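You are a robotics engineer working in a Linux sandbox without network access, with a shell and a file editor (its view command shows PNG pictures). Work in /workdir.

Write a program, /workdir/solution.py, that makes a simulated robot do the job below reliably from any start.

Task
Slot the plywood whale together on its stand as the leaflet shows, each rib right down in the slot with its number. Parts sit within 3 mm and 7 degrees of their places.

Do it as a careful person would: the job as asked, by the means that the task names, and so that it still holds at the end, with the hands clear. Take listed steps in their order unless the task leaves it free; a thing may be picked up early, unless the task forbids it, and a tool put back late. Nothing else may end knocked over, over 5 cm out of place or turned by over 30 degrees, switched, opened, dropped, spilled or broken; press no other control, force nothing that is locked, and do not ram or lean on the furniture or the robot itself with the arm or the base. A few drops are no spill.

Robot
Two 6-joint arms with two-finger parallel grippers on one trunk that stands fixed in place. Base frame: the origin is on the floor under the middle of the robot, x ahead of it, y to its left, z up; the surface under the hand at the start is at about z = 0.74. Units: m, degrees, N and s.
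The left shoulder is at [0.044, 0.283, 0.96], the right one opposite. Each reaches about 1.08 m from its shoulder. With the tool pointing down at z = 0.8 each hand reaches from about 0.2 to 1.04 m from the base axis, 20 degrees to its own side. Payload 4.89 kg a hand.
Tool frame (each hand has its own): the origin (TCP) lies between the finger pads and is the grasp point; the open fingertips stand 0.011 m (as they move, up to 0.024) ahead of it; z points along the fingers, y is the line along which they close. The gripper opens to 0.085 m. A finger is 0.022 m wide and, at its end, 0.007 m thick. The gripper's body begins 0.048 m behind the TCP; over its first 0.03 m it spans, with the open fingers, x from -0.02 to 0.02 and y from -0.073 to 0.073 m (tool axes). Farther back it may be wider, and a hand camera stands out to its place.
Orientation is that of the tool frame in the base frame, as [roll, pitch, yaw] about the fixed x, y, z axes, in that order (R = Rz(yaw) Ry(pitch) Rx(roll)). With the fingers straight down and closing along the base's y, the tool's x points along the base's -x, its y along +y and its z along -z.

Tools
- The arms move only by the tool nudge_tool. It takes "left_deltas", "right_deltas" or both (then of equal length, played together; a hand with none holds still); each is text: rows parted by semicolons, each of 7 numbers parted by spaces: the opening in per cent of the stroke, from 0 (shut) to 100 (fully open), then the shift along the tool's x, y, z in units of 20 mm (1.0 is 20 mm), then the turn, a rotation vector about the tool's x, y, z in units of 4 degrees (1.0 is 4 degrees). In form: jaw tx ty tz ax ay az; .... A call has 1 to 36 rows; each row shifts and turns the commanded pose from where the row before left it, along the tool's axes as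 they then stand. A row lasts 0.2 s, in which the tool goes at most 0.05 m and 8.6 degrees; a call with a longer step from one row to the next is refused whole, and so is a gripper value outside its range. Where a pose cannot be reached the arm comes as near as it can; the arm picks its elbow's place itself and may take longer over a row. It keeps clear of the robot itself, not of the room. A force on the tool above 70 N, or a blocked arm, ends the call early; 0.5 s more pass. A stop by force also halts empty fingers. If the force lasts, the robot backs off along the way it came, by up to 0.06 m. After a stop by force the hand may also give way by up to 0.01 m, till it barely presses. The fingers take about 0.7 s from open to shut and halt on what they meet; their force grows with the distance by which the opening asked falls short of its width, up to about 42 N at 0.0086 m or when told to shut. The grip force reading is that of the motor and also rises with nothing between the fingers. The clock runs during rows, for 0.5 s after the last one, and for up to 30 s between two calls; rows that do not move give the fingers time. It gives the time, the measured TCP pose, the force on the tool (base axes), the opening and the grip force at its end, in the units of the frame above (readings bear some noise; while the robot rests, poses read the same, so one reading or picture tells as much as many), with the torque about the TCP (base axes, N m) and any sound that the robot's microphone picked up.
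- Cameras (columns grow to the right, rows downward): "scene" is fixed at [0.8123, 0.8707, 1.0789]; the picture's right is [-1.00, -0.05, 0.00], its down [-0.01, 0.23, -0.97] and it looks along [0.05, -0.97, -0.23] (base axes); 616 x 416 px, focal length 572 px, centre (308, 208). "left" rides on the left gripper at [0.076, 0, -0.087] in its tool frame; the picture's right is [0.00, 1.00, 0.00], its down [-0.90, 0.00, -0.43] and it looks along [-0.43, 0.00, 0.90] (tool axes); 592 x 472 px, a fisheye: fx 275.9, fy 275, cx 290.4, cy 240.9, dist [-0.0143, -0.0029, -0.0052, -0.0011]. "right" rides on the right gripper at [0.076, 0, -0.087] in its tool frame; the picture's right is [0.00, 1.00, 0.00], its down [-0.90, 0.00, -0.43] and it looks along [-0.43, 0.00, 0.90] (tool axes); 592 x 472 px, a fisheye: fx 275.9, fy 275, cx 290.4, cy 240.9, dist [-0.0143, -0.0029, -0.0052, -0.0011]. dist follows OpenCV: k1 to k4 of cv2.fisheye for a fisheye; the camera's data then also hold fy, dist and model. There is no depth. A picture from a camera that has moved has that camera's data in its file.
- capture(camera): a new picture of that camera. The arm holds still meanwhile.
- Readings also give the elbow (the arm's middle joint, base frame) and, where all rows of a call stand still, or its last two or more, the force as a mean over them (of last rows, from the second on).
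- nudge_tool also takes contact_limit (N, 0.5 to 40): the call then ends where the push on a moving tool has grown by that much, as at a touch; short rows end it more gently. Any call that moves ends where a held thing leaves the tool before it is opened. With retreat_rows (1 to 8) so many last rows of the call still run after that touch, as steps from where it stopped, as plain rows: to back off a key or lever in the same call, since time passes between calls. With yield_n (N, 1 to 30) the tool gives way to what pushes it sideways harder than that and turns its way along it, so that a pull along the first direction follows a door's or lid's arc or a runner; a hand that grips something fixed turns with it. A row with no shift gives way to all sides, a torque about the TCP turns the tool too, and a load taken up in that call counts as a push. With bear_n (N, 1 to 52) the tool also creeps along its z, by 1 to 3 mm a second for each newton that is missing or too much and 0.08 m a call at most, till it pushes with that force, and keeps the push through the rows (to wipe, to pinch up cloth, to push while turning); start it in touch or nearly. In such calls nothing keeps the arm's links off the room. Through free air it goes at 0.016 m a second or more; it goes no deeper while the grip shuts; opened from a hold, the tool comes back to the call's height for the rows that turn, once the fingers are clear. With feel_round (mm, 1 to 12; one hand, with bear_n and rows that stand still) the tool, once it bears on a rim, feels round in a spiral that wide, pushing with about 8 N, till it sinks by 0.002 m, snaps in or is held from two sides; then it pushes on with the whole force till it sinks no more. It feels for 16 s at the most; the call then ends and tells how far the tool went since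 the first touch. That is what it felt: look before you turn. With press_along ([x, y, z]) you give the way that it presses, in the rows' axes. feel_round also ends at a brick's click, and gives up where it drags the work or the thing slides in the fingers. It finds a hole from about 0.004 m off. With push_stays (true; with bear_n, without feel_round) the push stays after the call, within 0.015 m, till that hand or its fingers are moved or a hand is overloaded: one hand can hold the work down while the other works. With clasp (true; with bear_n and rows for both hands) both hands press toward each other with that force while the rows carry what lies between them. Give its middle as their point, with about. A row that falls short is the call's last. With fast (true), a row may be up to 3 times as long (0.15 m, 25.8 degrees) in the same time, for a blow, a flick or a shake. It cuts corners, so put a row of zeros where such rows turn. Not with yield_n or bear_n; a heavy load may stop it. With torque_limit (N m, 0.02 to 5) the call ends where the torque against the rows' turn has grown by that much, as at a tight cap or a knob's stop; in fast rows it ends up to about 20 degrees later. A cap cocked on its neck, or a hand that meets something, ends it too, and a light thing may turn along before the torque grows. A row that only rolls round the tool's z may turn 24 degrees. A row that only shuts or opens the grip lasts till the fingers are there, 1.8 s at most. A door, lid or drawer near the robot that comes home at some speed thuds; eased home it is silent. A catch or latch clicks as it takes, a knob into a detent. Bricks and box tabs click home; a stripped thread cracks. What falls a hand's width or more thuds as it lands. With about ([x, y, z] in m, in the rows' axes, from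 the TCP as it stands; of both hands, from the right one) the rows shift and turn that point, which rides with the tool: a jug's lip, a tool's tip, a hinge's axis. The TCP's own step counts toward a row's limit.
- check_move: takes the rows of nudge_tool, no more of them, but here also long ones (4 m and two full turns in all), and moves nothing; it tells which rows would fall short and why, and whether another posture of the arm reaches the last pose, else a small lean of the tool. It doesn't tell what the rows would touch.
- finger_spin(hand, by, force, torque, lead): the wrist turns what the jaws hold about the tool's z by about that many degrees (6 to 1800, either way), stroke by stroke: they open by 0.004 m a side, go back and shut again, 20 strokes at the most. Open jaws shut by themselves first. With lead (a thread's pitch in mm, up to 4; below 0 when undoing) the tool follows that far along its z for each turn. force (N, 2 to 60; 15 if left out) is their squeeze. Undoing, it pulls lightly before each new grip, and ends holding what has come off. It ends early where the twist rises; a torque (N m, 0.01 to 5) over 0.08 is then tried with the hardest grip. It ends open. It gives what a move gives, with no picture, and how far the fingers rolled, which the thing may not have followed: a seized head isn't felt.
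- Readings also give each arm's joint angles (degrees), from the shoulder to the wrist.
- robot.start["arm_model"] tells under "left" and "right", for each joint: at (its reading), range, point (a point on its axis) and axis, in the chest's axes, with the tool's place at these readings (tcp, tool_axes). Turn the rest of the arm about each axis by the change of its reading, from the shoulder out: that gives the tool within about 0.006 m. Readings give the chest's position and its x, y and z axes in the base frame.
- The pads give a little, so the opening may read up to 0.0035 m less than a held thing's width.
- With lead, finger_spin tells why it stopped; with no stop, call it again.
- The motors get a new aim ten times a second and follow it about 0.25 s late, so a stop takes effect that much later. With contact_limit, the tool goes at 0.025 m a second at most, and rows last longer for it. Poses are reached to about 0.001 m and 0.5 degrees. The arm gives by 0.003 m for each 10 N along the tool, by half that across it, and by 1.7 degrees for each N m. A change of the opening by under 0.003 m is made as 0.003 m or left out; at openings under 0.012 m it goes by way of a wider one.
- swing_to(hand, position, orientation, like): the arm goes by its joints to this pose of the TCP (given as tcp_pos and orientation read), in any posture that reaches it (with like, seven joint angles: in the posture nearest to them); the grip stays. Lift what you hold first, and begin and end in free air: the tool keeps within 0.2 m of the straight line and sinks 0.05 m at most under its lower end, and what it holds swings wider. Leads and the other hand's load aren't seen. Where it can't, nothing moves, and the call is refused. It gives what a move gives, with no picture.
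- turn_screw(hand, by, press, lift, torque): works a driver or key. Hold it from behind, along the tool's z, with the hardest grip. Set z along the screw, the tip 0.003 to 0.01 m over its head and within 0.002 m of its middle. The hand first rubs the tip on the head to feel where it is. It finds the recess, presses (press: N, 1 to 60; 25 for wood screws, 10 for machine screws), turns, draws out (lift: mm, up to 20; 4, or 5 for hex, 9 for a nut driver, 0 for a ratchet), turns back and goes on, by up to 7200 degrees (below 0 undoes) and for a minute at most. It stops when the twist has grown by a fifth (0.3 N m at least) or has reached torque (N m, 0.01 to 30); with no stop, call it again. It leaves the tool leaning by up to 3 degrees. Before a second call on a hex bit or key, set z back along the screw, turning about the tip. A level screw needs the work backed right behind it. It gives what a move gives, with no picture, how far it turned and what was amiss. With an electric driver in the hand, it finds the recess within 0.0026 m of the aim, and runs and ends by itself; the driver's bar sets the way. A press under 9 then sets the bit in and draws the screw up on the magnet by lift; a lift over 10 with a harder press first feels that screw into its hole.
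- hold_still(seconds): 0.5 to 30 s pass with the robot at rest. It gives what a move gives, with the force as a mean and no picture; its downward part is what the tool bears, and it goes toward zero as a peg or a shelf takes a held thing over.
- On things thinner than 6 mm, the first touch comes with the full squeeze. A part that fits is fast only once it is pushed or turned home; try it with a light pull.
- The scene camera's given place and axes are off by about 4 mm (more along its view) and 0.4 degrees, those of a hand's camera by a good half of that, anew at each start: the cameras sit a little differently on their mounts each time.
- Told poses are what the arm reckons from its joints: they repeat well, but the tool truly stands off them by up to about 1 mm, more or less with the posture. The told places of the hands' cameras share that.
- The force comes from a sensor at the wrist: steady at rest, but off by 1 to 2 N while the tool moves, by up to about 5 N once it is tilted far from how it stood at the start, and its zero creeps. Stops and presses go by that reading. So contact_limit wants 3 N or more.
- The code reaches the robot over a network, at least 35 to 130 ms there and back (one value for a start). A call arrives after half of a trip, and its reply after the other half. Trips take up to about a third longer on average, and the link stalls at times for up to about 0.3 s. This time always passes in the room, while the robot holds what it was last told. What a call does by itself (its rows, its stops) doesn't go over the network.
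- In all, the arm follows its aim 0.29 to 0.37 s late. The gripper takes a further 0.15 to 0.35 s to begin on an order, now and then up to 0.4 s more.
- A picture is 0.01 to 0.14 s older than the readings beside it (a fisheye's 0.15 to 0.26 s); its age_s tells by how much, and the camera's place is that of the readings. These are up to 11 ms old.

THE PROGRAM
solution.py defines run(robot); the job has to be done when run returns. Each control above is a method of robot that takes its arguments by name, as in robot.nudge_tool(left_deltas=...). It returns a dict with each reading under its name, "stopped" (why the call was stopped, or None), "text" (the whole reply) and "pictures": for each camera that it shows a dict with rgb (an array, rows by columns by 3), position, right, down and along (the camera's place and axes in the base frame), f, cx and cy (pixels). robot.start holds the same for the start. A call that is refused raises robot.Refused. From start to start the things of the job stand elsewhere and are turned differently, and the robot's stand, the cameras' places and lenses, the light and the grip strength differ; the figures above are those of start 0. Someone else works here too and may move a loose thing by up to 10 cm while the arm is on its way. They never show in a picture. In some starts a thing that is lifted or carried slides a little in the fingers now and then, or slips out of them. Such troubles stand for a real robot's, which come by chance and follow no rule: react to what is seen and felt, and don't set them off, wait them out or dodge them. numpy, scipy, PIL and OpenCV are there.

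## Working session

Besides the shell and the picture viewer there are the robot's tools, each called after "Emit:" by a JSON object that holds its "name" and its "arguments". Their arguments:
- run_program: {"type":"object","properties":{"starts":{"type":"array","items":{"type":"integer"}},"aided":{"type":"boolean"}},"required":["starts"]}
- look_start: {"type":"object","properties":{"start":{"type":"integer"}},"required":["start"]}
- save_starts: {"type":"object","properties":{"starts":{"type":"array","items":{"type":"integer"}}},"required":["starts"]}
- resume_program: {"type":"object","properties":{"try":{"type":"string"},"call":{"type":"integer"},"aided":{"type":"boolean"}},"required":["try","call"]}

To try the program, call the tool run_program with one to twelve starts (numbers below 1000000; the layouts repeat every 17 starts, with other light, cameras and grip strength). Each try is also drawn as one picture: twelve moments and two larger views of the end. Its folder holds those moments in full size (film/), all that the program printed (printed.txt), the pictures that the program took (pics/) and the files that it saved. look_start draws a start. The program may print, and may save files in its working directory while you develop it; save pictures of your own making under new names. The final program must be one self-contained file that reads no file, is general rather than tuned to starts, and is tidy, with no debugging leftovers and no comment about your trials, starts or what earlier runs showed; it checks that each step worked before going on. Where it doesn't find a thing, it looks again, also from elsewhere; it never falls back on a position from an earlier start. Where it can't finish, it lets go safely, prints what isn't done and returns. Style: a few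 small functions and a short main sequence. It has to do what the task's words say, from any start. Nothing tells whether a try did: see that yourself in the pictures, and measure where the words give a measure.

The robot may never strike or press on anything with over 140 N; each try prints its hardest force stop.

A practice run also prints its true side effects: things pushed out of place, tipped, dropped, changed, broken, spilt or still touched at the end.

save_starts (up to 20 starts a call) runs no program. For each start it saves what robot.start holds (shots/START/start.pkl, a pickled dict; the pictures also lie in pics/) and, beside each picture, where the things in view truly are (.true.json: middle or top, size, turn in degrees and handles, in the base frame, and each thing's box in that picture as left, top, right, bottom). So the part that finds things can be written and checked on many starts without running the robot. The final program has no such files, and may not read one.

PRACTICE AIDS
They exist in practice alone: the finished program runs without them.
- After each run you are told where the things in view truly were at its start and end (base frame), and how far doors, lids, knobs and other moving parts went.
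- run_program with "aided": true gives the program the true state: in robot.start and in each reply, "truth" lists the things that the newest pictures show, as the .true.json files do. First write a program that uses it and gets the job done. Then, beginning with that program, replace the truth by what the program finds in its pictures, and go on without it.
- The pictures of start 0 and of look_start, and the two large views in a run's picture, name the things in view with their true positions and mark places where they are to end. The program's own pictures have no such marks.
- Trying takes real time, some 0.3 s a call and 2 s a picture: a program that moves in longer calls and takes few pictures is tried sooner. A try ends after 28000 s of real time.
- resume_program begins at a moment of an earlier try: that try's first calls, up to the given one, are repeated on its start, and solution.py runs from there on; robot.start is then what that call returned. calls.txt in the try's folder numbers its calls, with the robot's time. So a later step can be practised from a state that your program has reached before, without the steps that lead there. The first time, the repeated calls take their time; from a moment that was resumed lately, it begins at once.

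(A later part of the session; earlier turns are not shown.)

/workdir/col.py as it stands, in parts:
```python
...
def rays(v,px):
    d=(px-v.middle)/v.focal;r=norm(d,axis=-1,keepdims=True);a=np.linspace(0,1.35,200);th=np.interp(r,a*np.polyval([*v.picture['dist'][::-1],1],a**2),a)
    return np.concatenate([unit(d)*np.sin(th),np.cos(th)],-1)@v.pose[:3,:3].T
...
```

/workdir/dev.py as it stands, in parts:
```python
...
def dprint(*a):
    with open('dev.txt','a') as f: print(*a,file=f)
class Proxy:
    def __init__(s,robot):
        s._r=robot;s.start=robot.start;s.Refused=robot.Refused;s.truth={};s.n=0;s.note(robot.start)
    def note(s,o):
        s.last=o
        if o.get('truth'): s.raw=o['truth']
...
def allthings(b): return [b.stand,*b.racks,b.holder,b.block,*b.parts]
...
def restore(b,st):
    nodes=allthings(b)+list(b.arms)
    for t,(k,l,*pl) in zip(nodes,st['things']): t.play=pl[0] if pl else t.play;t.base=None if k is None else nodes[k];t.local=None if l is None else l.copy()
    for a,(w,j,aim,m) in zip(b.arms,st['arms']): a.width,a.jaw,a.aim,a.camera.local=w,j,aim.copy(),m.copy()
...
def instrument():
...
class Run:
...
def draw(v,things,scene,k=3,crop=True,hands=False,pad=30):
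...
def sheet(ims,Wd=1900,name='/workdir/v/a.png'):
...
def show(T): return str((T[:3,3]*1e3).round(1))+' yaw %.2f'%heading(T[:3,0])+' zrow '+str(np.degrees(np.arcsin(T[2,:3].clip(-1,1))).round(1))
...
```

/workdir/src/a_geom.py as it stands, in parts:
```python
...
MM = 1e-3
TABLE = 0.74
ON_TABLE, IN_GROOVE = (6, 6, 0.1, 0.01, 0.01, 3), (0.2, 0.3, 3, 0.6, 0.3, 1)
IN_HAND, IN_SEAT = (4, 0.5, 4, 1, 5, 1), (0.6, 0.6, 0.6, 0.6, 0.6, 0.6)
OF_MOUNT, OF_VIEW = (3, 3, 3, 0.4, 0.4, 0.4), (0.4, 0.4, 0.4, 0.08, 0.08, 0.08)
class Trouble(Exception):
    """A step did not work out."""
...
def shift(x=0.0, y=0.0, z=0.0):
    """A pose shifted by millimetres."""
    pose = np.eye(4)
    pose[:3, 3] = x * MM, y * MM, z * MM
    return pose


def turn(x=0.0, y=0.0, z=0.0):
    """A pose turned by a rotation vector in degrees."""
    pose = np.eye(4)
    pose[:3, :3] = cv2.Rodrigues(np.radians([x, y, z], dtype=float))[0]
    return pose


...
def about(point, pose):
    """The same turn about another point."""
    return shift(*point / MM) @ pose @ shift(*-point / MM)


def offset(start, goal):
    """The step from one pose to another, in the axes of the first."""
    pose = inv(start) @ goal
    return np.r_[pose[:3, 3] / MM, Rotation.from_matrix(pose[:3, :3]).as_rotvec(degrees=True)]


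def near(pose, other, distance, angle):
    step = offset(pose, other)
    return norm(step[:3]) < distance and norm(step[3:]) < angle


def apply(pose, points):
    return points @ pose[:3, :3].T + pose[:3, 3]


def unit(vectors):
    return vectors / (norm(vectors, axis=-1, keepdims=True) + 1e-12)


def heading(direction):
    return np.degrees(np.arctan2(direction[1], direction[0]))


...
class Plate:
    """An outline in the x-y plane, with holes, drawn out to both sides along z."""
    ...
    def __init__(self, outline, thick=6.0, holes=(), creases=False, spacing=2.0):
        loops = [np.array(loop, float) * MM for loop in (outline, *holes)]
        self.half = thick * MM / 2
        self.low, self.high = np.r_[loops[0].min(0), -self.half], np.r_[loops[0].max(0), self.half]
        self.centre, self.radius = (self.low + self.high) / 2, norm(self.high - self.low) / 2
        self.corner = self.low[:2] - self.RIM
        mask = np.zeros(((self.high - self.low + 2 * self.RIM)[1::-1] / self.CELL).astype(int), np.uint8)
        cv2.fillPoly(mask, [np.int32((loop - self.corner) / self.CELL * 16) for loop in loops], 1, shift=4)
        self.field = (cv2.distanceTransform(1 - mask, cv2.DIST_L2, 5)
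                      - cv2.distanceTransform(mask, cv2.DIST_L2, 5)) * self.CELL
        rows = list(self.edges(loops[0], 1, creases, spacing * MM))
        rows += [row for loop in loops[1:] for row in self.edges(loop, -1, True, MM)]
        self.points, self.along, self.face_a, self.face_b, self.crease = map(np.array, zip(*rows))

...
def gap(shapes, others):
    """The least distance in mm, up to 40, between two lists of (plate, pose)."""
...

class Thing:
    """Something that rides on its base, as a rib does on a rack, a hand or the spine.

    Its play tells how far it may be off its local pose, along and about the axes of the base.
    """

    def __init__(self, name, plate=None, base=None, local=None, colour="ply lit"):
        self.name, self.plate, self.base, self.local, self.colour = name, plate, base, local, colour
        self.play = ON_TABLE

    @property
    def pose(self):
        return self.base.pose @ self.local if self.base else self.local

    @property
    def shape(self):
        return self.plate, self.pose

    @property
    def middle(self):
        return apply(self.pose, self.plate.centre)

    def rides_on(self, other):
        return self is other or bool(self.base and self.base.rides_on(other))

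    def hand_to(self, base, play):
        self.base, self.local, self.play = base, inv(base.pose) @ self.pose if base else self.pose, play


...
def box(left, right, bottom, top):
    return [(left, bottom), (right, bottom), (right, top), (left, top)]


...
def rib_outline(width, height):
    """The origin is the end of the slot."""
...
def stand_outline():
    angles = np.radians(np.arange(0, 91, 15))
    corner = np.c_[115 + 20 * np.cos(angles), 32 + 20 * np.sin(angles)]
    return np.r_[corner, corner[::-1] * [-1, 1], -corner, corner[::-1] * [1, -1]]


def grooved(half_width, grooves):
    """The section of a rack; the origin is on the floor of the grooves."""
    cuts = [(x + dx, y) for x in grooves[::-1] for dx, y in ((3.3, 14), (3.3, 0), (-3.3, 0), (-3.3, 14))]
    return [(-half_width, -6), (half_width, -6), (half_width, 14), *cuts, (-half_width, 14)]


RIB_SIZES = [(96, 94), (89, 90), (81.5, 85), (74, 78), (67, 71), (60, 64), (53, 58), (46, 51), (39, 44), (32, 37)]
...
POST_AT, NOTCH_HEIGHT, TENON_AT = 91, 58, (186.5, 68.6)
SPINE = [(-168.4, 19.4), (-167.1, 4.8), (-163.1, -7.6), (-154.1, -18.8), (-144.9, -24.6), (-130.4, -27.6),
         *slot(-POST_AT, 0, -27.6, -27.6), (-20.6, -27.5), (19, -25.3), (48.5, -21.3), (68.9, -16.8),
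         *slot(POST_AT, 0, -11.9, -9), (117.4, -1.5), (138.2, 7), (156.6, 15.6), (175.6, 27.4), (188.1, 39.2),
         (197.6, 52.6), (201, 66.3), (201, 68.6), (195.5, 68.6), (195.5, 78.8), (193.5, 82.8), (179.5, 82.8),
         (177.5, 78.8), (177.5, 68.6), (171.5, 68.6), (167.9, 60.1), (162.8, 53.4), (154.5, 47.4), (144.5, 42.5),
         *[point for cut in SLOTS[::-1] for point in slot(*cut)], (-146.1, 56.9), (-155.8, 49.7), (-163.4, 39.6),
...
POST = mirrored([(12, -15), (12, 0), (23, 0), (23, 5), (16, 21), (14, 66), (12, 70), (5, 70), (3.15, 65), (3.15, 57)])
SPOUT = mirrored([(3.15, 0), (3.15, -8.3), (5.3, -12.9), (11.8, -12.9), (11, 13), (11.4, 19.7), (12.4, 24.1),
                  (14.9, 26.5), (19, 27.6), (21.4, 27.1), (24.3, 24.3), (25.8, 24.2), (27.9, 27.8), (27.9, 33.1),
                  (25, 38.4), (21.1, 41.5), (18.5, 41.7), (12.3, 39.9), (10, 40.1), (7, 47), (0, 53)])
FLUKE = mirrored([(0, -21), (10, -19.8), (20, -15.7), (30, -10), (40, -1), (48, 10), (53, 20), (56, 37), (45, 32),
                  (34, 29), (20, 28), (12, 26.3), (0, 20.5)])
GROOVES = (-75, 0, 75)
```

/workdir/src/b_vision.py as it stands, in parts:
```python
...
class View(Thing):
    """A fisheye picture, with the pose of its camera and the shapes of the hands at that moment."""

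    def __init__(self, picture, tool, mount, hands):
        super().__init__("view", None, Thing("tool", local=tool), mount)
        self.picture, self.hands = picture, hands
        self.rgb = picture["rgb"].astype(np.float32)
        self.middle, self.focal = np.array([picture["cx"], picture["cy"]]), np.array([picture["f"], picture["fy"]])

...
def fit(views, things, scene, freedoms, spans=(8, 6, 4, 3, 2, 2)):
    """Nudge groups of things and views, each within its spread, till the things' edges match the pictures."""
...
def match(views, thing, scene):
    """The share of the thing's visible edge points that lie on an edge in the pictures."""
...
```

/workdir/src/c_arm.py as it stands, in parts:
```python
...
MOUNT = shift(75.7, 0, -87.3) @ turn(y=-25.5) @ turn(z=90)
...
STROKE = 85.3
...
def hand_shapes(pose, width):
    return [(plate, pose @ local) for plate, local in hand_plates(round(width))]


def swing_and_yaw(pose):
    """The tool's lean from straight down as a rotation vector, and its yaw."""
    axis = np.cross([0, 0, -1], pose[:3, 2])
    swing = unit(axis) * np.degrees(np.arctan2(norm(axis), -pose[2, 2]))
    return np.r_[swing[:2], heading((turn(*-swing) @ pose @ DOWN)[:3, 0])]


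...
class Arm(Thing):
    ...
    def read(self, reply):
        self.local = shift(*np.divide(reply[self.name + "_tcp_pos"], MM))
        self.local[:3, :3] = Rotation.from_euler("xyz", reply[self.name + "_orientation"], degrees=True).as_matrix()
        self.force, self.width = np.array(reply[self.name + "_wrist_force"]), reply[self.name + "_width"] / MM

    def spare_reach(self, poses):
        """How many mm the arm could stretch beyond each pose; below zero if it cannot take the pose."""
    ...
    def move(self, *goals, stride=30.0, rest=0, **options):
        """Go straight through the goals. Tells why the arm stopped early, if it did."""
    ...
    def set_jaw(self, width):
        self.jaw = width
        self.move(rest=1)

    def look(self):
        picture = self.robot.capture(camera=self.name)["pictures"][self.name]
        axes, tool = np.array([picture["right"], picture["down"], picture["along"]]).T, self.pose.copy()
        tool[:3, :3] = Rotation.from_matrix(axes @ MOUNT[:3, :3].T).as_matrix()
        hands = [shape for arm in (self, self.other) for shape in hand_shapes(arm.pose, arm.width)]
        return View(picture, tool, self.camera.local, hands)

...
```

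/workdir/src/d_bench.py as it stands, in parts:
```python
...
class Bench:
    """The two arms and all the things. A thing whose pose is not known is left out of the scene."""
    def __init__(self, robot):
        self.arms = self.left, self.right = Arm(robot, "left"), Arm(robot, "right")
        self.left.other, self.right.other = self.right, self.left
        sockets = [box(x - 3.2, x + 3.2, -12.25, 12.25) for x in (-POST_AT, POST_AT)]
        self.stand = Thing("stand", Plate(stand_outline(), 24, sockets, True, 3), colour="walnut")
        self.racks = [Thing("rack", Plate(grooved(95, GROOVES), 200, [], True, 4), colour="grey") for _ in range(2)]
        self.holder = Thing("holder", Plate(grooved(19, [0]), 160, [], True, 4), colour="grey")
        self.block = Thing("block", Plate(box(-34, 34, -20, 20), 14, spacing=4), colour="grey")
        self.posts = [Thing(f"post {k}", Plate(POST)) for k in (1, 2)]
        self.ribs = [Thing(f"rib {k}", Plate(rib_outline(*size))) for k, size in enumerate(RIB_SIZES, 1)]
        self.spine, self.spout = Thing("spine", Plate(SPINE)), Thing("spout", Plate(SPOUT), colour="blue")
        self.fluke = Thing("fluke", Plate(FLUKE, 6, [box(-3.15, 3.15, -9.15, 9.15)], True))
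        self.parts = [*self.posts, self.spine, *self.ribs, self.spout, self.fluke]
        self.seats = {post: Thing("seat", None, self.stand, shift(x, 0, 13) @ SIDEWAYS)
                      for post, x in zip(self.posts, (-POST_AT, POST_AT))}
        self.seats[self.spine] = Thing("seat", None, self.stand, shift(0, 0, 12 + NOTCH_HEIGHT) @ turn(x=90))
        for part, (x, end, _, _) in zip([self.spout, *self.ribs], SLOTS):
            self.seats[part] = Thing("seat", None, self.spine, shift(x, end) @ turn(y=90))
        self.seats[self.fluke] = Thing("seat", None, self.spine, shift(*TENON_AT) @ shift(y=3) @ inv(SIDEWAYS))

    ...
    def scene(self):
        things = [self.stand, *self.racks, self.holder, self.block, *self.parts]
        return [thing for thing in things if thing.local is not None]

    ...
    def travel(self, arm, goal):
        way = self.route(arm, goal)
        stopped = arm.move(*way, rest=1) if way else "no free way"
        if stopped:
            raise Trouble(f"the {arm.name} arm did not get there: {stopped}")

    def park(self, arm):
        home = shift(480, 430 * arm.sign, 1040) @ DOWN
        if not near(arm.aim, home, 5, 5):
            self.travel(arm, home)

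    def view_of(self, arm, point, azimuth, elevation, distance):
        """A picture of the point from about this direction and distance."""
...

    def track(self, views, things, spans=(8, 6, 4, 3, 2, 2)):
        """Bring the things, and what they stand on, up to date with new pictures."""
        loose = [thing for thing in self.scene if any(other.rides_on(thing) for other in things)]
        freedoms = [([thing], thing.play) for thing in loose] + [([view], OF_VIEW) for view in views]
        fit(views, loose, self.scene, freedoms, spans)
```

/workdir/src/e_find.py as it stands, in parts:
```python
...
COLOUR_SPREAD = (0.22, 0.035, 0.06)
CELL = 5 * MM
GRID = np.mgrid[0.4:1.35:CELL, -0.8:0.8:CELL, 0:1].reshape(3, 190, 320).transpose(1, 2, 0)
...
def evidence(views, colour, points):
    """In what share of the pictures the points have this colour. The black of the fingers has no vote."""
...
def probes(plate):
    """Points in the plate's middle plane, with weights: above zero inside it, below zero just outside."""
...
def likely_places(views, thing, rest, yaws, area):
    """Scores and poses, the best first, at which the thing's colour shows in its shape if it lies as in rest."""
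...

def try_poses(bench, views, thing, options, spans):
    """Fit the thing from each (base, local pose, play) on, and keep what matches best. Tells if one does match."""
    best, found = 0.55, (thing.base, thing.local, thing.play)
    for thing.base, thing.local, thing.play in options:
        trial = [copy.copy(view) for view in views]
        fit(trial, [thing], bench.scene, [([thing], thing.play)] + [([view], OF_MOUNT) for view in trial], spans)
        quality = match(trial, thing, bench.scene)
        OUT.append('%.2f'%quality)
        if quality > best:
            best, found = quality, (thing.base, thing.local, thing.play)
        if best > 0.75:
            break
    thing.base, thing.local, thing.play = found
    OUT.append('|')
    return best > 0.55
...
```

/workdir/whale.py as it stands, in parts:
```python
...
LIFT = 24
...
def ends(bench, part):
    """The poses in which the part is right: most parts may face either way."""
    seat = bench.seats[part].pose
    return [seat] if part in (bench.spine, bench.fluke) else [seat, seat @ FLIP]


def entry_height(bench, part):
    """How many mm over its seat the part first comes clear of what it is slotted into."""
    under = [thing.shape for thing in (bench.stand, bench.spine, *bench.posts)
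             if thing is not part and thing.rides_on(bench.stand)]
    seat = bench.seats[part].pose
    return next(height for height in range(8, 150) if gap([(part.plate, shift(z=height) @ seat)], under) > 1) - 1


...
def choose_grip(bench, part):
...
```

```bash
cd /workdir; python - <<'E'
s=open('src/a_geom.py').read()
a=s.index('class Thing:');b=s.index('    @property\n    def pose')
s=s[:a]+'''class Thing:
    """Something that rides on its base, as a rib does on a rack, a hand or the spine.

    Its play tells how far it may be off its local pose, along and about the axes of the base.
    """

    def __init__(self, name, plate=None, base=None, local=None, colour="ply lit", rest=None):
        self.name, self.plate, self.base, self.local, self.play = name, plate, base, local, ON_TABLE
        self.colour, self.rest = colour, rest

    @property
    def known(self):
        return self.local is not None and (self.base is None or self.base.known)

'''+s[b:]
s=s.replace('''    def hand_to(self, base, play):
        self.base, self.local, self.play = base, inv(base.pose) @ self.pose if base else self.pose, play
''','''    def put(self, base, local, play):
        self.base, self.local, self.play = base, local, play
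''')
open('src/a_geom.py','w').write(s)

s=open('src/d_bench.py').read()
a=s.index('        sockets = ');b=s.index('        self.parts = [')
s=s[:a]+'''        sockets = [box(x - 3.2, x + 3.2, -12.25, 12.25) for x in (-POST_AT, POST_AT)]
        self.stand = Thing("stand", Plate(stand_outline(), 24, sockets, True, 3), colour="walnut", rest=shift(z=12))
        self.racks = [Thing("rack", Plate(grooved(95, GROOVES), 200, [], True, 4), colour="grey",
                            rest=shift(z=6) @ turn(x=90)) for _ in range(2)]
        self.holder = Thing("holder", Plate(grooved(19, [0]), 160, [], True, 4), rest=shift(z=6) @ turn(x=90))
        self.block = Thing("block", Plate(box(-34, 34, -20, 20), 14, spacing=4), rest=shift(z=7))
        self.posts = [Thing(f"post {k}", Plate(POST)) for k in (1, 2)]
        self.ribs = [Thing(f"rib {k}", Plate(rib_outline(*size))) for k, size in enumerate(RIB_SIZES, 1)]
        self.spine, self.spout = Thing("spine", Plate(SPINE)), Thing("spout", Plate(SPOUT), colour="blue")
        self.fluke = Thing("fluke", Plate(FLUKE, 6, [box(-3.15, 3.15, -9.15, 9.15)], True))
        self.spine.put(self.holder, turn(y=-90) @ shift(61, 26.2) @ turn(z=-3.5), IN_HOLDER)
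        self.fluke.put(self.block, shift(0, -6.5, 10), ON_BLOCK)
'''+s[b:]
s=s.replace('if thing.local is not None]','if thing.known]')
a=s.index('    def track(')
s=s[:a]+'''    def track(self, views, things, spans=(8, 6, 4, 3, 2, 2)):
        """Bring the things, and what they stand on, up to date with new pictures."""
        loose = [thing for thing in self.scene if any(other.rides_on(thing) for other in things)]
        freedoms = [([thing], thing.play) for thing in loose] + [([view], OF_VIEW) for view in views]
        fit(views, loose, self.scene, freedoms, spans)

    def calibrate(self, views):
        """Find how the cameras sit on their mounts, from pictures of the same things from several sides."""
        mounts = [([arm.camera, *(view for view in views if view.camera is arm.camera)], OF_MOUNT) for arm in self.arms]
        fit(views, self.scene, self.scene, [([thing], thing.play) for thing in self.scene] + mounts)
'''
open('src/d_bench.py','w').write(s)
s=open('src/a_geom.py').read()
s=s.replace('IN_HAND, IN_SEAT =','IN_HOLDER, ON_BLOCK = (0.3, 1, 3, 1, 0.3, 1), (2, 2, 0.1, 0.1, 0.1, 2)\nIN_HAND, IN_SEAT =');open('src/a_geom.py','w').write(s)
s=open('src/b_vision.py').read()
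s=s.replace('''    def __init__(self, picture, tool, mount, hands):
        super().__init__("view", None, Thing("tool", local=tool), mount)
        self.picture, self.hands = picture, hands''','''    def __init__(self, picture, tool, camera, hands):
        super().__init__("view", None, Thing("tool", local=tool), camera.local)
        self.picture, self.camera, self.hands = picture, camera, hands''').replace('self.middle','self.centre')
open('src/b_vision.py','w').write(s)
s=open('src/c_arm.py').read().replace('View(picture, tool, self.camera.local, hands)','View(picture, tool, self.camera, hands)');open('src/c_arm.py','w').write(s)
s=open('col.py').read().replace('v.middle','v.centre');open('col.py','w').write(s)

s=open('src/e_find.py').read()
a=s.index('def try_poses')
s=s[:a]+'''def try_places(bench, views, thing, cue, places, spans, slack):
    """Fit the thing from each (base, local pose, play) on, and keep the one at which the cue matches best."""
    best, found = FAIR, (thing.base, thing.local, thing.play)
    for place in places:
        thing.put(*place)
        trial = [copy.copy(view) for view in views]
        fit(trial, [cue], bench.scene, [([thing], thing.play)] + [([view], slack) for view in trial], spans)
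        quality = match(trial, cue, bench.scene)
        if quality > best:
            best, found = quality, (thing.base, thing.local, thing.play)
        if best > GOOD:
            break
    thing.put(*found)
    return best > FAIR


def find_on_table(bench, views, thing, yaws):
    """Search the table top for the thing. A holder is known by the part that it holds."""
    cue = next((part for part in bench.parts if part.base is thing and thing in (bench.holder, bench.block)), thing)
    carried = cue.local if cue is not thing else np.eye(4)
    area = np.ones(GRID.shape[:2])
    for other in bench.scene:
        if other is not thing and other.name == thing.name:
            area *= norm(GRID[..., :2] - other.middle[:2], axis=2) > 0.15
    places = likely_places(views, cue, shift(z=TABLE / MM) @ thing.rest @ carried, yaws, area)
    places = [(None, pose @ inv(carried), ON_TABLE) for score, pose in itertools.islice(places, 6) if score > 0.15]
    return try_places(bench, views, thing, cue, places, (12, 8, 6, 4, 3, 2), OF_MOUNT)


def find_in_racks(bench, views, part):
    """Search the free stretches of the racks' grooves for the part."""
    points, weights = probes(part.plate)
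    shown = points[:, 1] - part.plate.low[1] > 16 * MM
    weights = np.where(weights > 0, 1 / (weights[shown] > 0).sum(), -1 / (weights[shown] < 0).sum())[shown]
    options = []
    for rack, x in itertools.product([rack for rack in bench.racks if rack.known], GROOVES):
        sights = [rack.middle - view.pose[:3, 3] for view in views]
        facing = [view for view, sight in zip(views, sights) if abs(unit(sight) @ rack.pose[:3, 0]) > norm(sight)]
        places = [shift(x, -part.plate.low[1] / MM, z) @ turn(y=-90) for z in range(-90, 91, 2)]
        spots = np.array([apply(rack.pose @ place, points[shown]) for place in places])
        scores = evidence(facing, part.colour, spots) @ weights
        others = [(other.plate, other.local) for other in bench.parts if other.base is rack and other is not part]
        options += [(scores[k], rack, places[k]) for k in np.flatnonzero(scores == maximum_filter1d(scores, 15))
                    if scores[k] > 0.03 and gap([(part.plate, places[k])], others) > 0]
    places = [(rack, place, IN_GROOVE) for _, rack, place in sorted(options, key=lambda option: -option[0])[:6]]
    return try_places(bench, views, part, part, places, (5, 4, 3, 2), OF_VIEW)


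def look_round(bench, spots):
    """Pictures of these (x, y, azimuth, elevation, distance) by the left hand, and mirrored by the right."""
    views = []
    for arm in bench.arms:
        bench.park(arm.other)
        views += [bench.view_of(arm, (x, y * arm.sign, TABLE + 0.02), azimuth * arm.sign, elevation, distance)
                  for x, y, azimuth, elevation, distance in spots]
    return views


def survey(bench):
    """Find everything, looking again from elsewhere while something is missing."""
    views = []
    for spots in OVERVIEWS:
        views += look_round(bench, spots)
        for thing in (bench.holder, bench.block, bench.stand, *bench.racks):
            if not thing.known:
                find_on_table(bench, views, thing, range(-180, 0 if thing in (bench.stand, *bench.racks) else 180, 6))
        if not bench.stand.known:
            continue
        for arm in bench.arms[::-1]:
            bench.park(arm.other)
            views += [bench.view_of(arm, bench.stand.middle, azimuth * arm.sign, elevation, 250)
                      for azimuth, elevation in ((-80, 45), (0, 75), (30, 40))]
        bench.calibrate(views)
        for part in sorted(bench.parts, key=lambda part: -part.plate.radius):
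            if part.local is None:
                find_in_racks(bench, views, part)
        if all(part.known for part in bench.parts):
            break
    if not bench.stand.known:
        raise Trouble("the stand is nowhere to be seen")
    bench.calibrate(views)
'''
s=s.replace('CELL = 5 * MM','''FAIR, GOOD = 0.55, 0.75
OVERVIEWS = [[(0.78, 0.3, 0, 58, 380), (0.97, 0.25, -5, 55, 360), (0.86, 0, -30, 50, 380)],
             [(0.8, 0.35, -25, 42, 340), (0.95, 0.3, 0, 75, 380), (0.85, 0.15, 20, 45, 360)]]
CELL = 5 * MM''')
open('src/e_find.py','w').write(s)
E
cat > src/g_job.py <<'E'


# ---------------------------------------------------------------- picking and placing

def steer(arm, goal, points, tolerance=0.45):
    """Bring the tool to a pose, correcting till these points of the tool frame are there within tolerance mm."""
    for _ in range(5):
        there, here = apply(goal, points), apply(arm.pose, points)
        twist = Rotation.from_matrix(goal[:3, :3] @ arm.pose[:3, :3].T).as_rotvec(degrees=True)
        if norm((there - here)[:, :2], axis=1).max() < tolerance * MM and near(arm.pose, goal, 1.5, 0.7):
            return
        twist *= abs(twist) > (0.35, 0.35, 0.15 if len(points) > 1 else 0.35)
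        step = shift(*(there - here).mean(0) / MM) @ about(here.mean(0), turn(*twist))
        if arm.move(step @ arm.aim, stride=8, rest=1):
            raise Trouble(f"the {arm.name} hand was held up")


def confirm(bench, views, needed, others=(), spans=(8, 6, 4, 3, 2, 2)):
    """Measure things anew. If one that is needed is not where it was thought to be, nothing is changed."""
    before = [(thing, thing.local) for thing in bench.scene]
    bench.track(views, [*needed, *others], spans)
    for thing in needed:
        if match(views, thing, bench.scene) < 0.45:
            for other, local in before:
                other.local = local
            raise Trouble(f"the {thing.name} is not where it was")


def pick(bench, part):
    arm = bench.left if part.pose[1, 3] > 0 else bench.right
    bench.park(arm.other)
    facing = heading(part.pose[:3, 2] * np.sign(part.pose[0, 2])) if part is not bench.fluke else 0
    view = bench.view_of(arm, part.middle, facing, 50, 150 + 900 * part.plate.radius)
    company = [other for other in bench.parts if other.base is part.base]
    confirm(bench, [view], [part], company)
    arm, hold, take, width = choose_grip(bench, part)
    bench.park(arm.other)
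    arm.jaw = width + 14
    back = next(shift(z=-mm) for mm in range(20, 120, 4)
                if gap(hand_shapes(take @ shift(z=-mm), 0), [(part.plate, np.eye(4))]) > 15)
    bench.travel(arm, part.pose @ take @ back)
    close = arm.look()
    confirm(bench, [view, close], [part], company, (4, 3, 2, 2))
    steer(arm, part.pose @ take @ back, FINGERTIPS, 0.8)
    if arm.move(arm.aim @ inv(back), stride=8, contact_limit=8) and not near(arm.pose, part.pose @ take, 2, 2):
        raise Trouble("the fingers met something")
    steer(arm, part.pose @ take, FINGERTIPS, 0.8)
    arm.set_jaw(0)
    if abs(arm.width - width) > 3.5:
        raise Trouble("the fingers hold nothing")
    part.put(arm, inv(hold), IN_HAND)
    if arm.move(shift(z=LIFT) @ arm.aim, stride=6):
        raise Trouble("it does not come up")


FINGERTIPS = np.array([[0, 0, 20 * MM]])


def seat_of(bench, part):
    """The part's seat, the way round that the part now is."""
    return min(ends(bench, part), key=lambda end: norm(offset(end, part.pose)[3:]))


def height_over(seat, part):
    return (part.pose[2, 3] - seat[2, 3]) / MM


def watch(bench, arm, part):
    """A picture of the part's face and its seat from the other hand."""
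    own = -45 * arm.other.sign
    facing = (heading(part.pose[:3, 1 if part is bench.fluke else 2]) - own + 90) % 180 - 90 + own
    point = bench.seats[part].pose[:3, 3] + [0, 0, 0.03]
    return bench.view_of(arm.other, point, facing + np.clip(own - facing, -20, 20), 30, 200 + 600 * part.plate.radius)


def lower(arm, part, seat, height):
    """Lower the part by feel to this height over its seat. Tells if it got there."""
    while (start := height_over(seat, part)) > height + 0.8:
        arm.move(shift(z=height - start - 0.5) @ arm.aim, stride=2, contact_limit=6)
        if height_over(seat, part) > start - 0.7:
            return False
    return True


def insert(bench, arm, part, entry):
    seat, mouth = seat_of(bench, part), part.plate.low[1] if part is not bench.fluke else 0
    points = [[-POST_AT * MM, 0, 0], [POST_AT * MM, 0, 0]] if part is bench.spine else [[0, mouth, 0]]
    for dx, dy in sorted(itertools.product((-0.7, 0, 0.7), repeat=2), key=norm):
        aside = shift(*bench.stand.pose[:3, :2] @ [dx, dy])
        steer(arm, shift(z=entry + 2) @ aside @ seat @ inv(part.local), apply(part.local, np.array(points)))
        if lower(arm, part, seat, entry - 7):
            break
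        arm.move(shift(z=entry + 2 - height_over(seat, part)) @ arm.aim)
    else:
        raise Trouble("it does not go in")
    lower(arm, part, seat, -1.5)
    if height_over(seat, part) > 1.5:
        raise Trouble("it sticks halfway")


def place(bench, part):
    arm, seat = part.base, bench.seats[part]
    end = min(ends(bench, part), key=lambda end: abs(swing_and_yaw(end @ inv(part.local))[2]))
    whale = [thing for thing in bench.scene if thing.rides_on(bench.stand)]
    entry = entry_height(bench, part)
    top = max(apply(thing.pose, thing.plate.points)[:, 2].max() for thing in whale)
    clear = (top - apply(end, part.plate.points)[:, 2].min()) / MM + 10
    hovers = [shift(z=height) @ end @ inv(part.local) for height in np.linspace(max(clear, entry + 20), entry + 8, 5)]
    bench.travel(arm, next((hover for hover in hovers if arm.spare_reach(hover) > 5), hovers[-1]))
    under = [thing for thing in (*bench.posts, bench.spine) if thing in whale]
    confirm(bench, [watch(bench, arm, part), arm.look()], [part, bench.stand], under)
    steer(arm, shift(z=entry + 5) @ seat_of(bench, part) @ inv(part.local), FINGERTIPS, 3)
    confirm(bench, [arm.other.look(), arm.look()], [part, bench.stand], under, (4, 3, 2, 2))
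    insert(bench, arm, part, entry)
    arm.set_jaw(arm.width + 8)
    part.put(seat.base, inv(seat.base.pose) @ seat_of(bench, part), IN_SEAT)
    arm.move(arm.aim @ shift(z=-55), stride=10)
    arm.jaw = STROKE
    confirm(bench, [arm.other.look(), arm.look()], [part], under, (4, 3, 2, 2))
    if not near(part.pose, seat_of(bench, part), 2, 4):
        raise Trouble("it is not right down")


def run(robot):
    bench = Bench(robot)
    try:
        survey(bench)
        if bench.posts[0].pose[1, 3] < bench.posts[1].pose[1, 3]:
            bench.seats[bench.posts[0]], bench.seats[bench.posts[1]] = bench.seats[bench.posts[1]], bench.seats[bench.posts[0]]
        for part in bench.parts:
            pick(bench, part)
            place(bench, part)
    except Trouble as trouble:
        print("stopped:", trouble)
        return
    for arm in bench.arms:
        bench.park(arm)
E
./build.sh; cat >> dev.py <<'E'
def wrap(name,after=None,before=None,owner=W):
    f=getattr(owner,name)
    def g(*a,**k):
        pre=before(*a,**k) if before else None
        try: r=f(*a,**k)
        except Trouble as e:
            if after: after(pre,'TROUBLE %s'%e,*a,**k)
            raise
        if after: after(pre,r,*a,**k)
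        return r
    setattr(owner,name,g)
def truth_near(b,t):
    T=b.left.robot.last.get('truth') or getattr(b.left.robot,'raw',None) or []
    key=dict(post='forked post',rib='whale rib',spine='whale spine',spout='water spout',fluke='tail fluke',stand='whale stand').get(t.name.split()[0])
    T=[x for x in T if x['name']==key and 'centre' in x]
    if not T or not t.known: return ''
    x=min(T,key=lambda x:norm(t.middle-x['centre']));return 'vs truth %s'%((t.middle-x['centre'])*1e3).round(0)
def logged():
    instrument();n=lambda:'#%d'%B[0].left.robot.n
    def conf(pre,r,b,views,needed,*a,**k):
        t=needed[0];d=np.r_[(t.local-pre)[:3,3]*1e3,Rotation.from_matrix((t.local@inv(pre))[:3,:3]).as_rotvec(degrees=True)]
        dprint('  confirm',n(),[v.index for v in views],*['%s %s'%(x.name,'/'.join('%.2f'%match([v],x,b.scene) for v in views)) for x in needed],'moved',d.round(1),r or '',
               'seat %s'%offset(W.seat_of(b,t),t.pose).round(1) if t in b.parts and t.rides_on(b.stand) else '')
    wrap('confirm',conf,lambda b,views,needed,*a,**k:needed[0].local)
    wrap('choose_grip',lambda pre,r,b,p:dprint('  grip',r if isinstance(r,str) else '%s swing %s at %s lean %.0f spare %.0f'%(r.arm.name,swing_and_yaw(p.pose@r.take).round(0),(r.hold[:3,3]*1e3).round(0),norm(offset(r.hold,r.take)[3:]),r.arm.spare_reach(p.pose@r.take))))
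    wrap('pick',lambda pre,r,b,p:dprint('  picked',n(),r or '%s F %s w %.1f'%(p.base.name,p.base.force,p.base.width)),lambda b,p:dprint(p.name,n(),'t=%.0f'%B[0].left.robot.last['clock']))
    wrap('place',lambda pre,r,b,p:dprint('  placed',n(),r or '','stand',show(b.stand.pose)[:34]))
    wrap('lower',lambda pre,r,arm,p,seat,h:dprint('    lower',n(),pre,'->',offset(seat,p.pose).round(1),'F',arm.force,r),lambda arm,p,seat,h:offset(seat,p.pose).round(1))
    wrap('survey',lambda pre,r,b:dprint('survey',n(),r or '',[offset(MOUNT,a.camera.local).round(1) for a in b.arms],'missing',[t.name for t in allthings(b) if not t.known]))
    wrap('try_places',lambda pre,r,b,views,t,cue,*a:(not r or t not in b.parts) and dprint('  find',t.name,r,show(t.pose)[:34] if t.known else '',truth_near(b,cue)))
E
cat > solution.py <<'E'
import sys; sys.path.insert(0,'/workdir')
import dev,whale
def run(robot):
    dev.logged(); r=dev.Proxy(robot)
    b=whale.Bench(r); whale.survey(b)
    arm=b.left
    import numpy as np
    for p in b.posts:
        pass
    whale.pick(b,b.spine)
    b.travel(b.spine.base,whale.shift(-60,0,60)@b.spine.base.aim)
    a=b.spine.base
    v=[b.view_of(a.other,b.holder.middle,40,35,300),a.look()]
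    h=b.holder.pose
    whale.confirm(b,v,[b.spine,b.holder]);dev.dprint(whale.offset(h,b.holder.pose))
E
```

```text
(no output)
```

Emit:
{"name": "run_program", "arguments": {"starts": [32]}}

```text
start 32: the program crashed; ended at 22 s after 14 calls; force stops 0; side effects: none; picture: runs/015_start32/film.png
truly, at the start (base frame, m): whale stand middle [0.832, 0.041, 0.752], turned -101.0 degrees; forked post middle [0.747, 0.39, 0.788], turned 6.0 degrees; forked post middle [0.712, -0.257, 0.788], turned -1.0 degrees; whale spine middle [1.02, -0.001, 0.798], turned -89.0 degrees; whale rib middle [0.899, 0.384, 0.793], turned 6.0 degrees; whale rib middle [0.861, -0.347, 0.791], turned -1.0 degrees; whale rib middle [0.787, -0.248, 0.788], turned -1.0 degrees; whale rib middle [0.835, 0.276, 0.785], turned 6.0 degrees; whale rib middle [0.862, -0.239, 0.782], turned -1.0 degrees; whale rib middle [0.911, 0.277, 0.778], turned 6.0 degrees; whale rib middle [0.786, -0.353, 0.775], turned -1.0 degrees; whale rib middle [0.824, 0.381, 0.771], turned 6.0 degrees; whale rib middle [0.711, -0.347, 0.768], turned -1.0 degrees; whale rib middle [0.755, 0.318, 0.764], turned 6.0 degrees; water spout middle [0.763, 0.251, 0.779], turned 6.0 degrees; tail fluke middle [0.957, -0.289, 0.757], turned -7.0 degrees
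truly, at the end (base frame, m): whale stand middle [0.832, 0.041, 0.752], turned -101.0 degrees; forked post middle [0.747, 0.39, 0.788], turned 6.0 degrees; forked post middle [0.712, -0.257, 0.788], turned -1.0 degrees; whale spine middle [1.02, -0.001, 0.798], turned -89.0 degrees; whale rib middle [0.899, 0.384, 0.793], turned 6.0 degrees; whale rib middle [0.861, -0.347, 0.791], turned -1.0 degrees; whale rib middle [0.787, -0.248, 0.788], turned -1.0 degrees; whale rib middle [0.835, 0.276, 0.785], turned 6.0 degrees; whale rib middle [0.862, -0.239, 0.782], turned -1.0 degrees; whale rib middle [0.911, 0.277, 0.778], turned 6.0 degrees; whale rib middle [0.786, -0.353, 0.775], turned -1.0 degrees; whale rib middle [0.824, 0.381, 0.771], turned 6.0 degrees; whale rib middle [0.711, -0.347, 0.768], turned -1.0 degrees; whale rib middle [0.755, 0.318, 0.764], turned 6.0 degrees; water spout middle [0.763, 0.251, 0.779], turned 6.0 degrees; tail fluke middle [0.957, -0.289, 0.757], turned -7.0 degrees
Traceback (most recent call last):
  File "solution.py", line 5, in run
    b=whale.Bench(r); whale.survey(b)
                      ~~~~~~~~~~~~^^^
  File "/workdir/dev.py", line 137, in g
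    try: r=f(*a,**k)
           ~^^^^^^^^
  File "/workdir/whale.py", line 720, in survey
    find_on_table(bench, views, thing, range(-180, 0 if thing in (bench.stand, *bench.racks) else 180, 6))
    ~~~~~~~~~~~~~^^^^^^^^^^^^^^^^^^^^^^^^^^^^^^^^^^^^^^^^^^^^^^^^^^^^^^^^^^^^^^^^^^^^^^^^^^^^^^^^^^^^^^^^^
  File "/workdir/whale.py", line 681, in find_on_table
    return try_places(bench, views, thing, cue, places, (12, 8, 6, 4, 3, 2), OF_MOUNT)
  File "/workdir/dev.py", line 141, in g
    if after: after(pre,r,*a,**k)
              ~~~~~^^^^^^^^^^^^^^
  File "/workdir/dev.py", line 162, in <lambda>
    wrap('try_places',lambda pre,r,b,views,t,cue,*a:(not r or t not in b.parts) and dprint('  find',t.name,r,show(t.pose)[:34] if t.known else '',truth_near(b,cue)))
                                                                                                                                                  ~~~~~~~~~~^^^^^^^
  File "/workdir/dev.py", line 147, in truth_near
    T=[x for x in T if x['name']==key and 'centre' in x]
                  ^
TypeError: 'function' object is not iterable
```

```bash
cd /workdir; cat runs/015*/dev.txt; tail -12 runs/015*/calls.txt | cut -c1-200
```

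```text
3 5.1 s capture
4 7.5 s nudge_tool
5 7.6 s capture
6 10.2 s nudge_tool
7 10.2 s capture
8 14.2 s nudge_tool
9 16.8 s nudge_tool
10 16.9 s capture
11 19.2 s nudge_tool
12 19.3 s capture
13 21.9 s nudge_tool
14 22.0 s capturecat: 'runs/015*/dev.txt': No such file or directory
```

```bash
cd /workdir; sed -i 's/s.truth={};s.n=0/s.raw=None;s.n=0/' dev.py; python -m pyflakes whale.py 2>/dev/null | head
```

```text
(no output)
```

Emit:
{"name": "run_program", "arguments": {"starts": [32], "aided": true}}

```text
start 32: the program crashed; ended at 111 s after 53 calls; force stops 0; side effects: none; picture: runs/016_start32/film.png
truly, at the start (base frame, m): whale stand middle [0.832, 0.041, 0.752], turned -101.0 degrees; forked post middle [0.747, 0.39, 0.788], turned 6.0 degrees; forked post middle [0.712, -0.257, 0.788], turned -1.0 degrees; whale spine middle [1.02, -0.001, 0.798], turned -89.0 degrees; whale rib middle [0.899, 0.384, 0.793], turned 6.0 degrees; whale rib middle [0.861, -0.347, 0.791], turned -1.0 degrees; whale rib middle [0.787, -0.248, 0.788], turned -1.0 degrees; whale rib middle [0.835, 0.276, 0.785], turned 6.0 degrees; whale rib middle [0.862, -0.239, 0.782], turned -1.0 degrees; whale rib middle [0.911, 0.277, 0.778], turned 6.0 degrees; whale rib middle [0.786, -0.353, 0.775], turned -1.0 degrees; whale rib middle [0.824, 0.381, 0.771], turned 6.0 degrees; whale rib middle [0.711, -0.347, 0.768], turned -1.0 degrees; whale rib middle [0.755, 0.318, 0.764], turned 6.0 degrees; water spout middle [0.763, 0.251, 0.779], turned 6.0 degrees; tail fluke middle [0.957, -0.289, 0.757], turned -7.0 degrees
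truly, at the end (base frame, m): whale stand middle [0.832, 0.041, 0.752], turned -101.0 degrees; forked post middle [0.747, 0.39, 0.788], turned 6.0 degrees; forked post middle [0.712, -0.257, 0.788], turned -1.0 degrees; whale spine middle [1.02, -0.001, 0.798], turned -89.0 degrees; whale rib middle [0.899, 0.384, 0.793], turned 6.0 degrees; whale rib middle [0.861, -0.347, 0.791], turned -1.0 degrees; whale rib middle [0.787, -0.248, 0.788], turned -1.0 degrees; whale rib middle [0.835, 0.276, 0.785], turned 6.0 degrees; whale rib middle [0.862, -0.239, 0.782], turned -1.0 degrees; whale rib middle [0.911, 0.277, 0.778], turned 6.0 degrees; whale rib middle [0.786, -0.353, 0.775], turned -1.0 degrees; whale rib middle [0.824, 0.381, 0.771], turned 6.0 degrees; whale rib middle [0.711, -0.347, 0.768], turned -1.0 degrees; whale rib middle [0.755, 0.318, 0.764], turned 6.0 degrees; water spout middle [0.763, 0.251, 0.779], turned 6.0 degrees; tail fluke middle [0.957, -0.289, 0.757], turned -7.0 degrees
Traceback (most recent call last):
  File "solution.py", line 10, in run
    whale.pick(b,b.spine)
    ~~~~~~~~~~^^^^^^^^^^^
  File "/workdir/dev.py", line 136, in g
    pre=before(*a,**k) if before else None
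        ~~~~~~^^^^^^^^
  File "/workdir/dev.py", line 158, in <lambda>
    wrap('pick',lambda pre,r,b,p:dprint('  picked',n(),r or '%s F %s w %.1f'%(p.base.name,p.base.force,p.base.width)),lambda b,p:dprint(p.name,n(),'t=%.0f'%B[0].left.robot.last['clock']))
                                                                                                                                                            ~~~~~~~~~~~~~~~~~~~~^^^^^^^^^
KeyError: 'clock'
```

```bash
cd /workdir; cat runs/016*/dev.txt; tail -12 runs/016*/calls.txt | cut -c1-200
```

```text
  find holder True [1018.2   77.6  746. ] yaw 0.49 zr vs truth [-1. -0.  1.]
  find block True [ 952.9 -288.3  747. ] yaw -96.91  vs truth [-3.  0. -0.]
  find stand True [829.5  39.5 752. ] yaw -101.29 zr vs truth [-3. -1. -0.]
  find rack True [ 785.5 -298.8  746. ] yaw -0.79 z 
  find rack True [826.3 330.9 746. ] yaw -173.63 zr 
  find spout False  
  find rib 10 False  
  find spout False  
survey #53  [array([ 1.5,  0.5,  3.1,  0. ,  0. , -0.1]), array([ 2. ,  2.2, -0.9, -0.1, -0.1, -0.1])] missing ['spout']
42 89.4 s capture
43 93.0 s nudge_tool
44 93.1 s capture
45 95.3 s nudge_tool
46 95.4 s capture
47 100.6 s nudge_tool
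48 105.0 s nudge_tool
49 105.1 s capture
50 108.7 s nudge_tool
51 108.8 s capture
52 111.2 s nudge_tool
53 111.3 s capture
```

```bash
cd /workdir; sed -i "s/B\[0\].left.robot.last\['clock'\]/B[0].left.robot.clock/; s/        s.last=o$/        s.last=o;s.clock=o.get('clock',s.__dict__.get('clock',0))/" dev.py; cat > t5.py <<'E'
from dev import *
R=Run('016');V=[R.view(i) for i in range(12)];b=R.b;st=R.log[12]['state'];restore(b,st)
for v in V: v.local=getattr(b,v.side).camera.local
T=[t for t in R.log[0]['truth'] if t['name']=='water spout'][0];rack=b.racks[1];q=apply(inv(rack.pose),np.array(T['centre']))*1e3;print(q)
b.spout.put(rack,shift(75*np.sign(q[0]),12.9,q[2])@turn(y=-90),IN_GROOVE)
print([round(match([v],b.spout,b.scene),2) for v in V],match(V,b.spout,b.scene))
b.track(V,[b.spout]);print([round(match([v],b.spout,b.scene),2) for v in V],match(V,b.spout,b.scene),b.spout.local[:3,3]*1e3)
sheet([draw(V[i],[b.spout],b.scene,4) for i in (0,2,3,5,9,10)])
b.spout.local=None;b.spout.base=None
tp=W.try_places
def spy(bench,views,thing,cue,places,*a): print([p[1][:3,3]*1e3 for p in places]);return tp(bench,views,thing,cue,places,*a)
W.try_places=spy;print(find_in_racks(b,V,b.spout),find_in_racks(b,V,b.ribs[9]))
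E
python t5.py
```

```text
[ 73.92  32.94 -73.24]
[np.float32(0.88), np.float32(0.88), np.float32(0.62), np.float32(0.81), np.float64(0.0), np.float32(0.85), np.float32(0.74), np.float32(0.81), np.float32(0.11), np.float64(0.0), np.float32(0.75), np.float32(0.72)] 0.7747392
[np.float32(0.81), np.float32(0.98), np.float32(0.86), np.float32(0.84), np.float64(0.0), np.float32(0.88), np.float32(0.73), np.float32(0.88), np.float32(0.04), np.float64(0.0), np.float32(0.86), np.float32(0.87)] 0.8490416 [ 74.93  13.08 -71.87]
[array([ 75. ,  12.9, -62. ])]
[array([75. , 18.5,  8. ])]
False False
```

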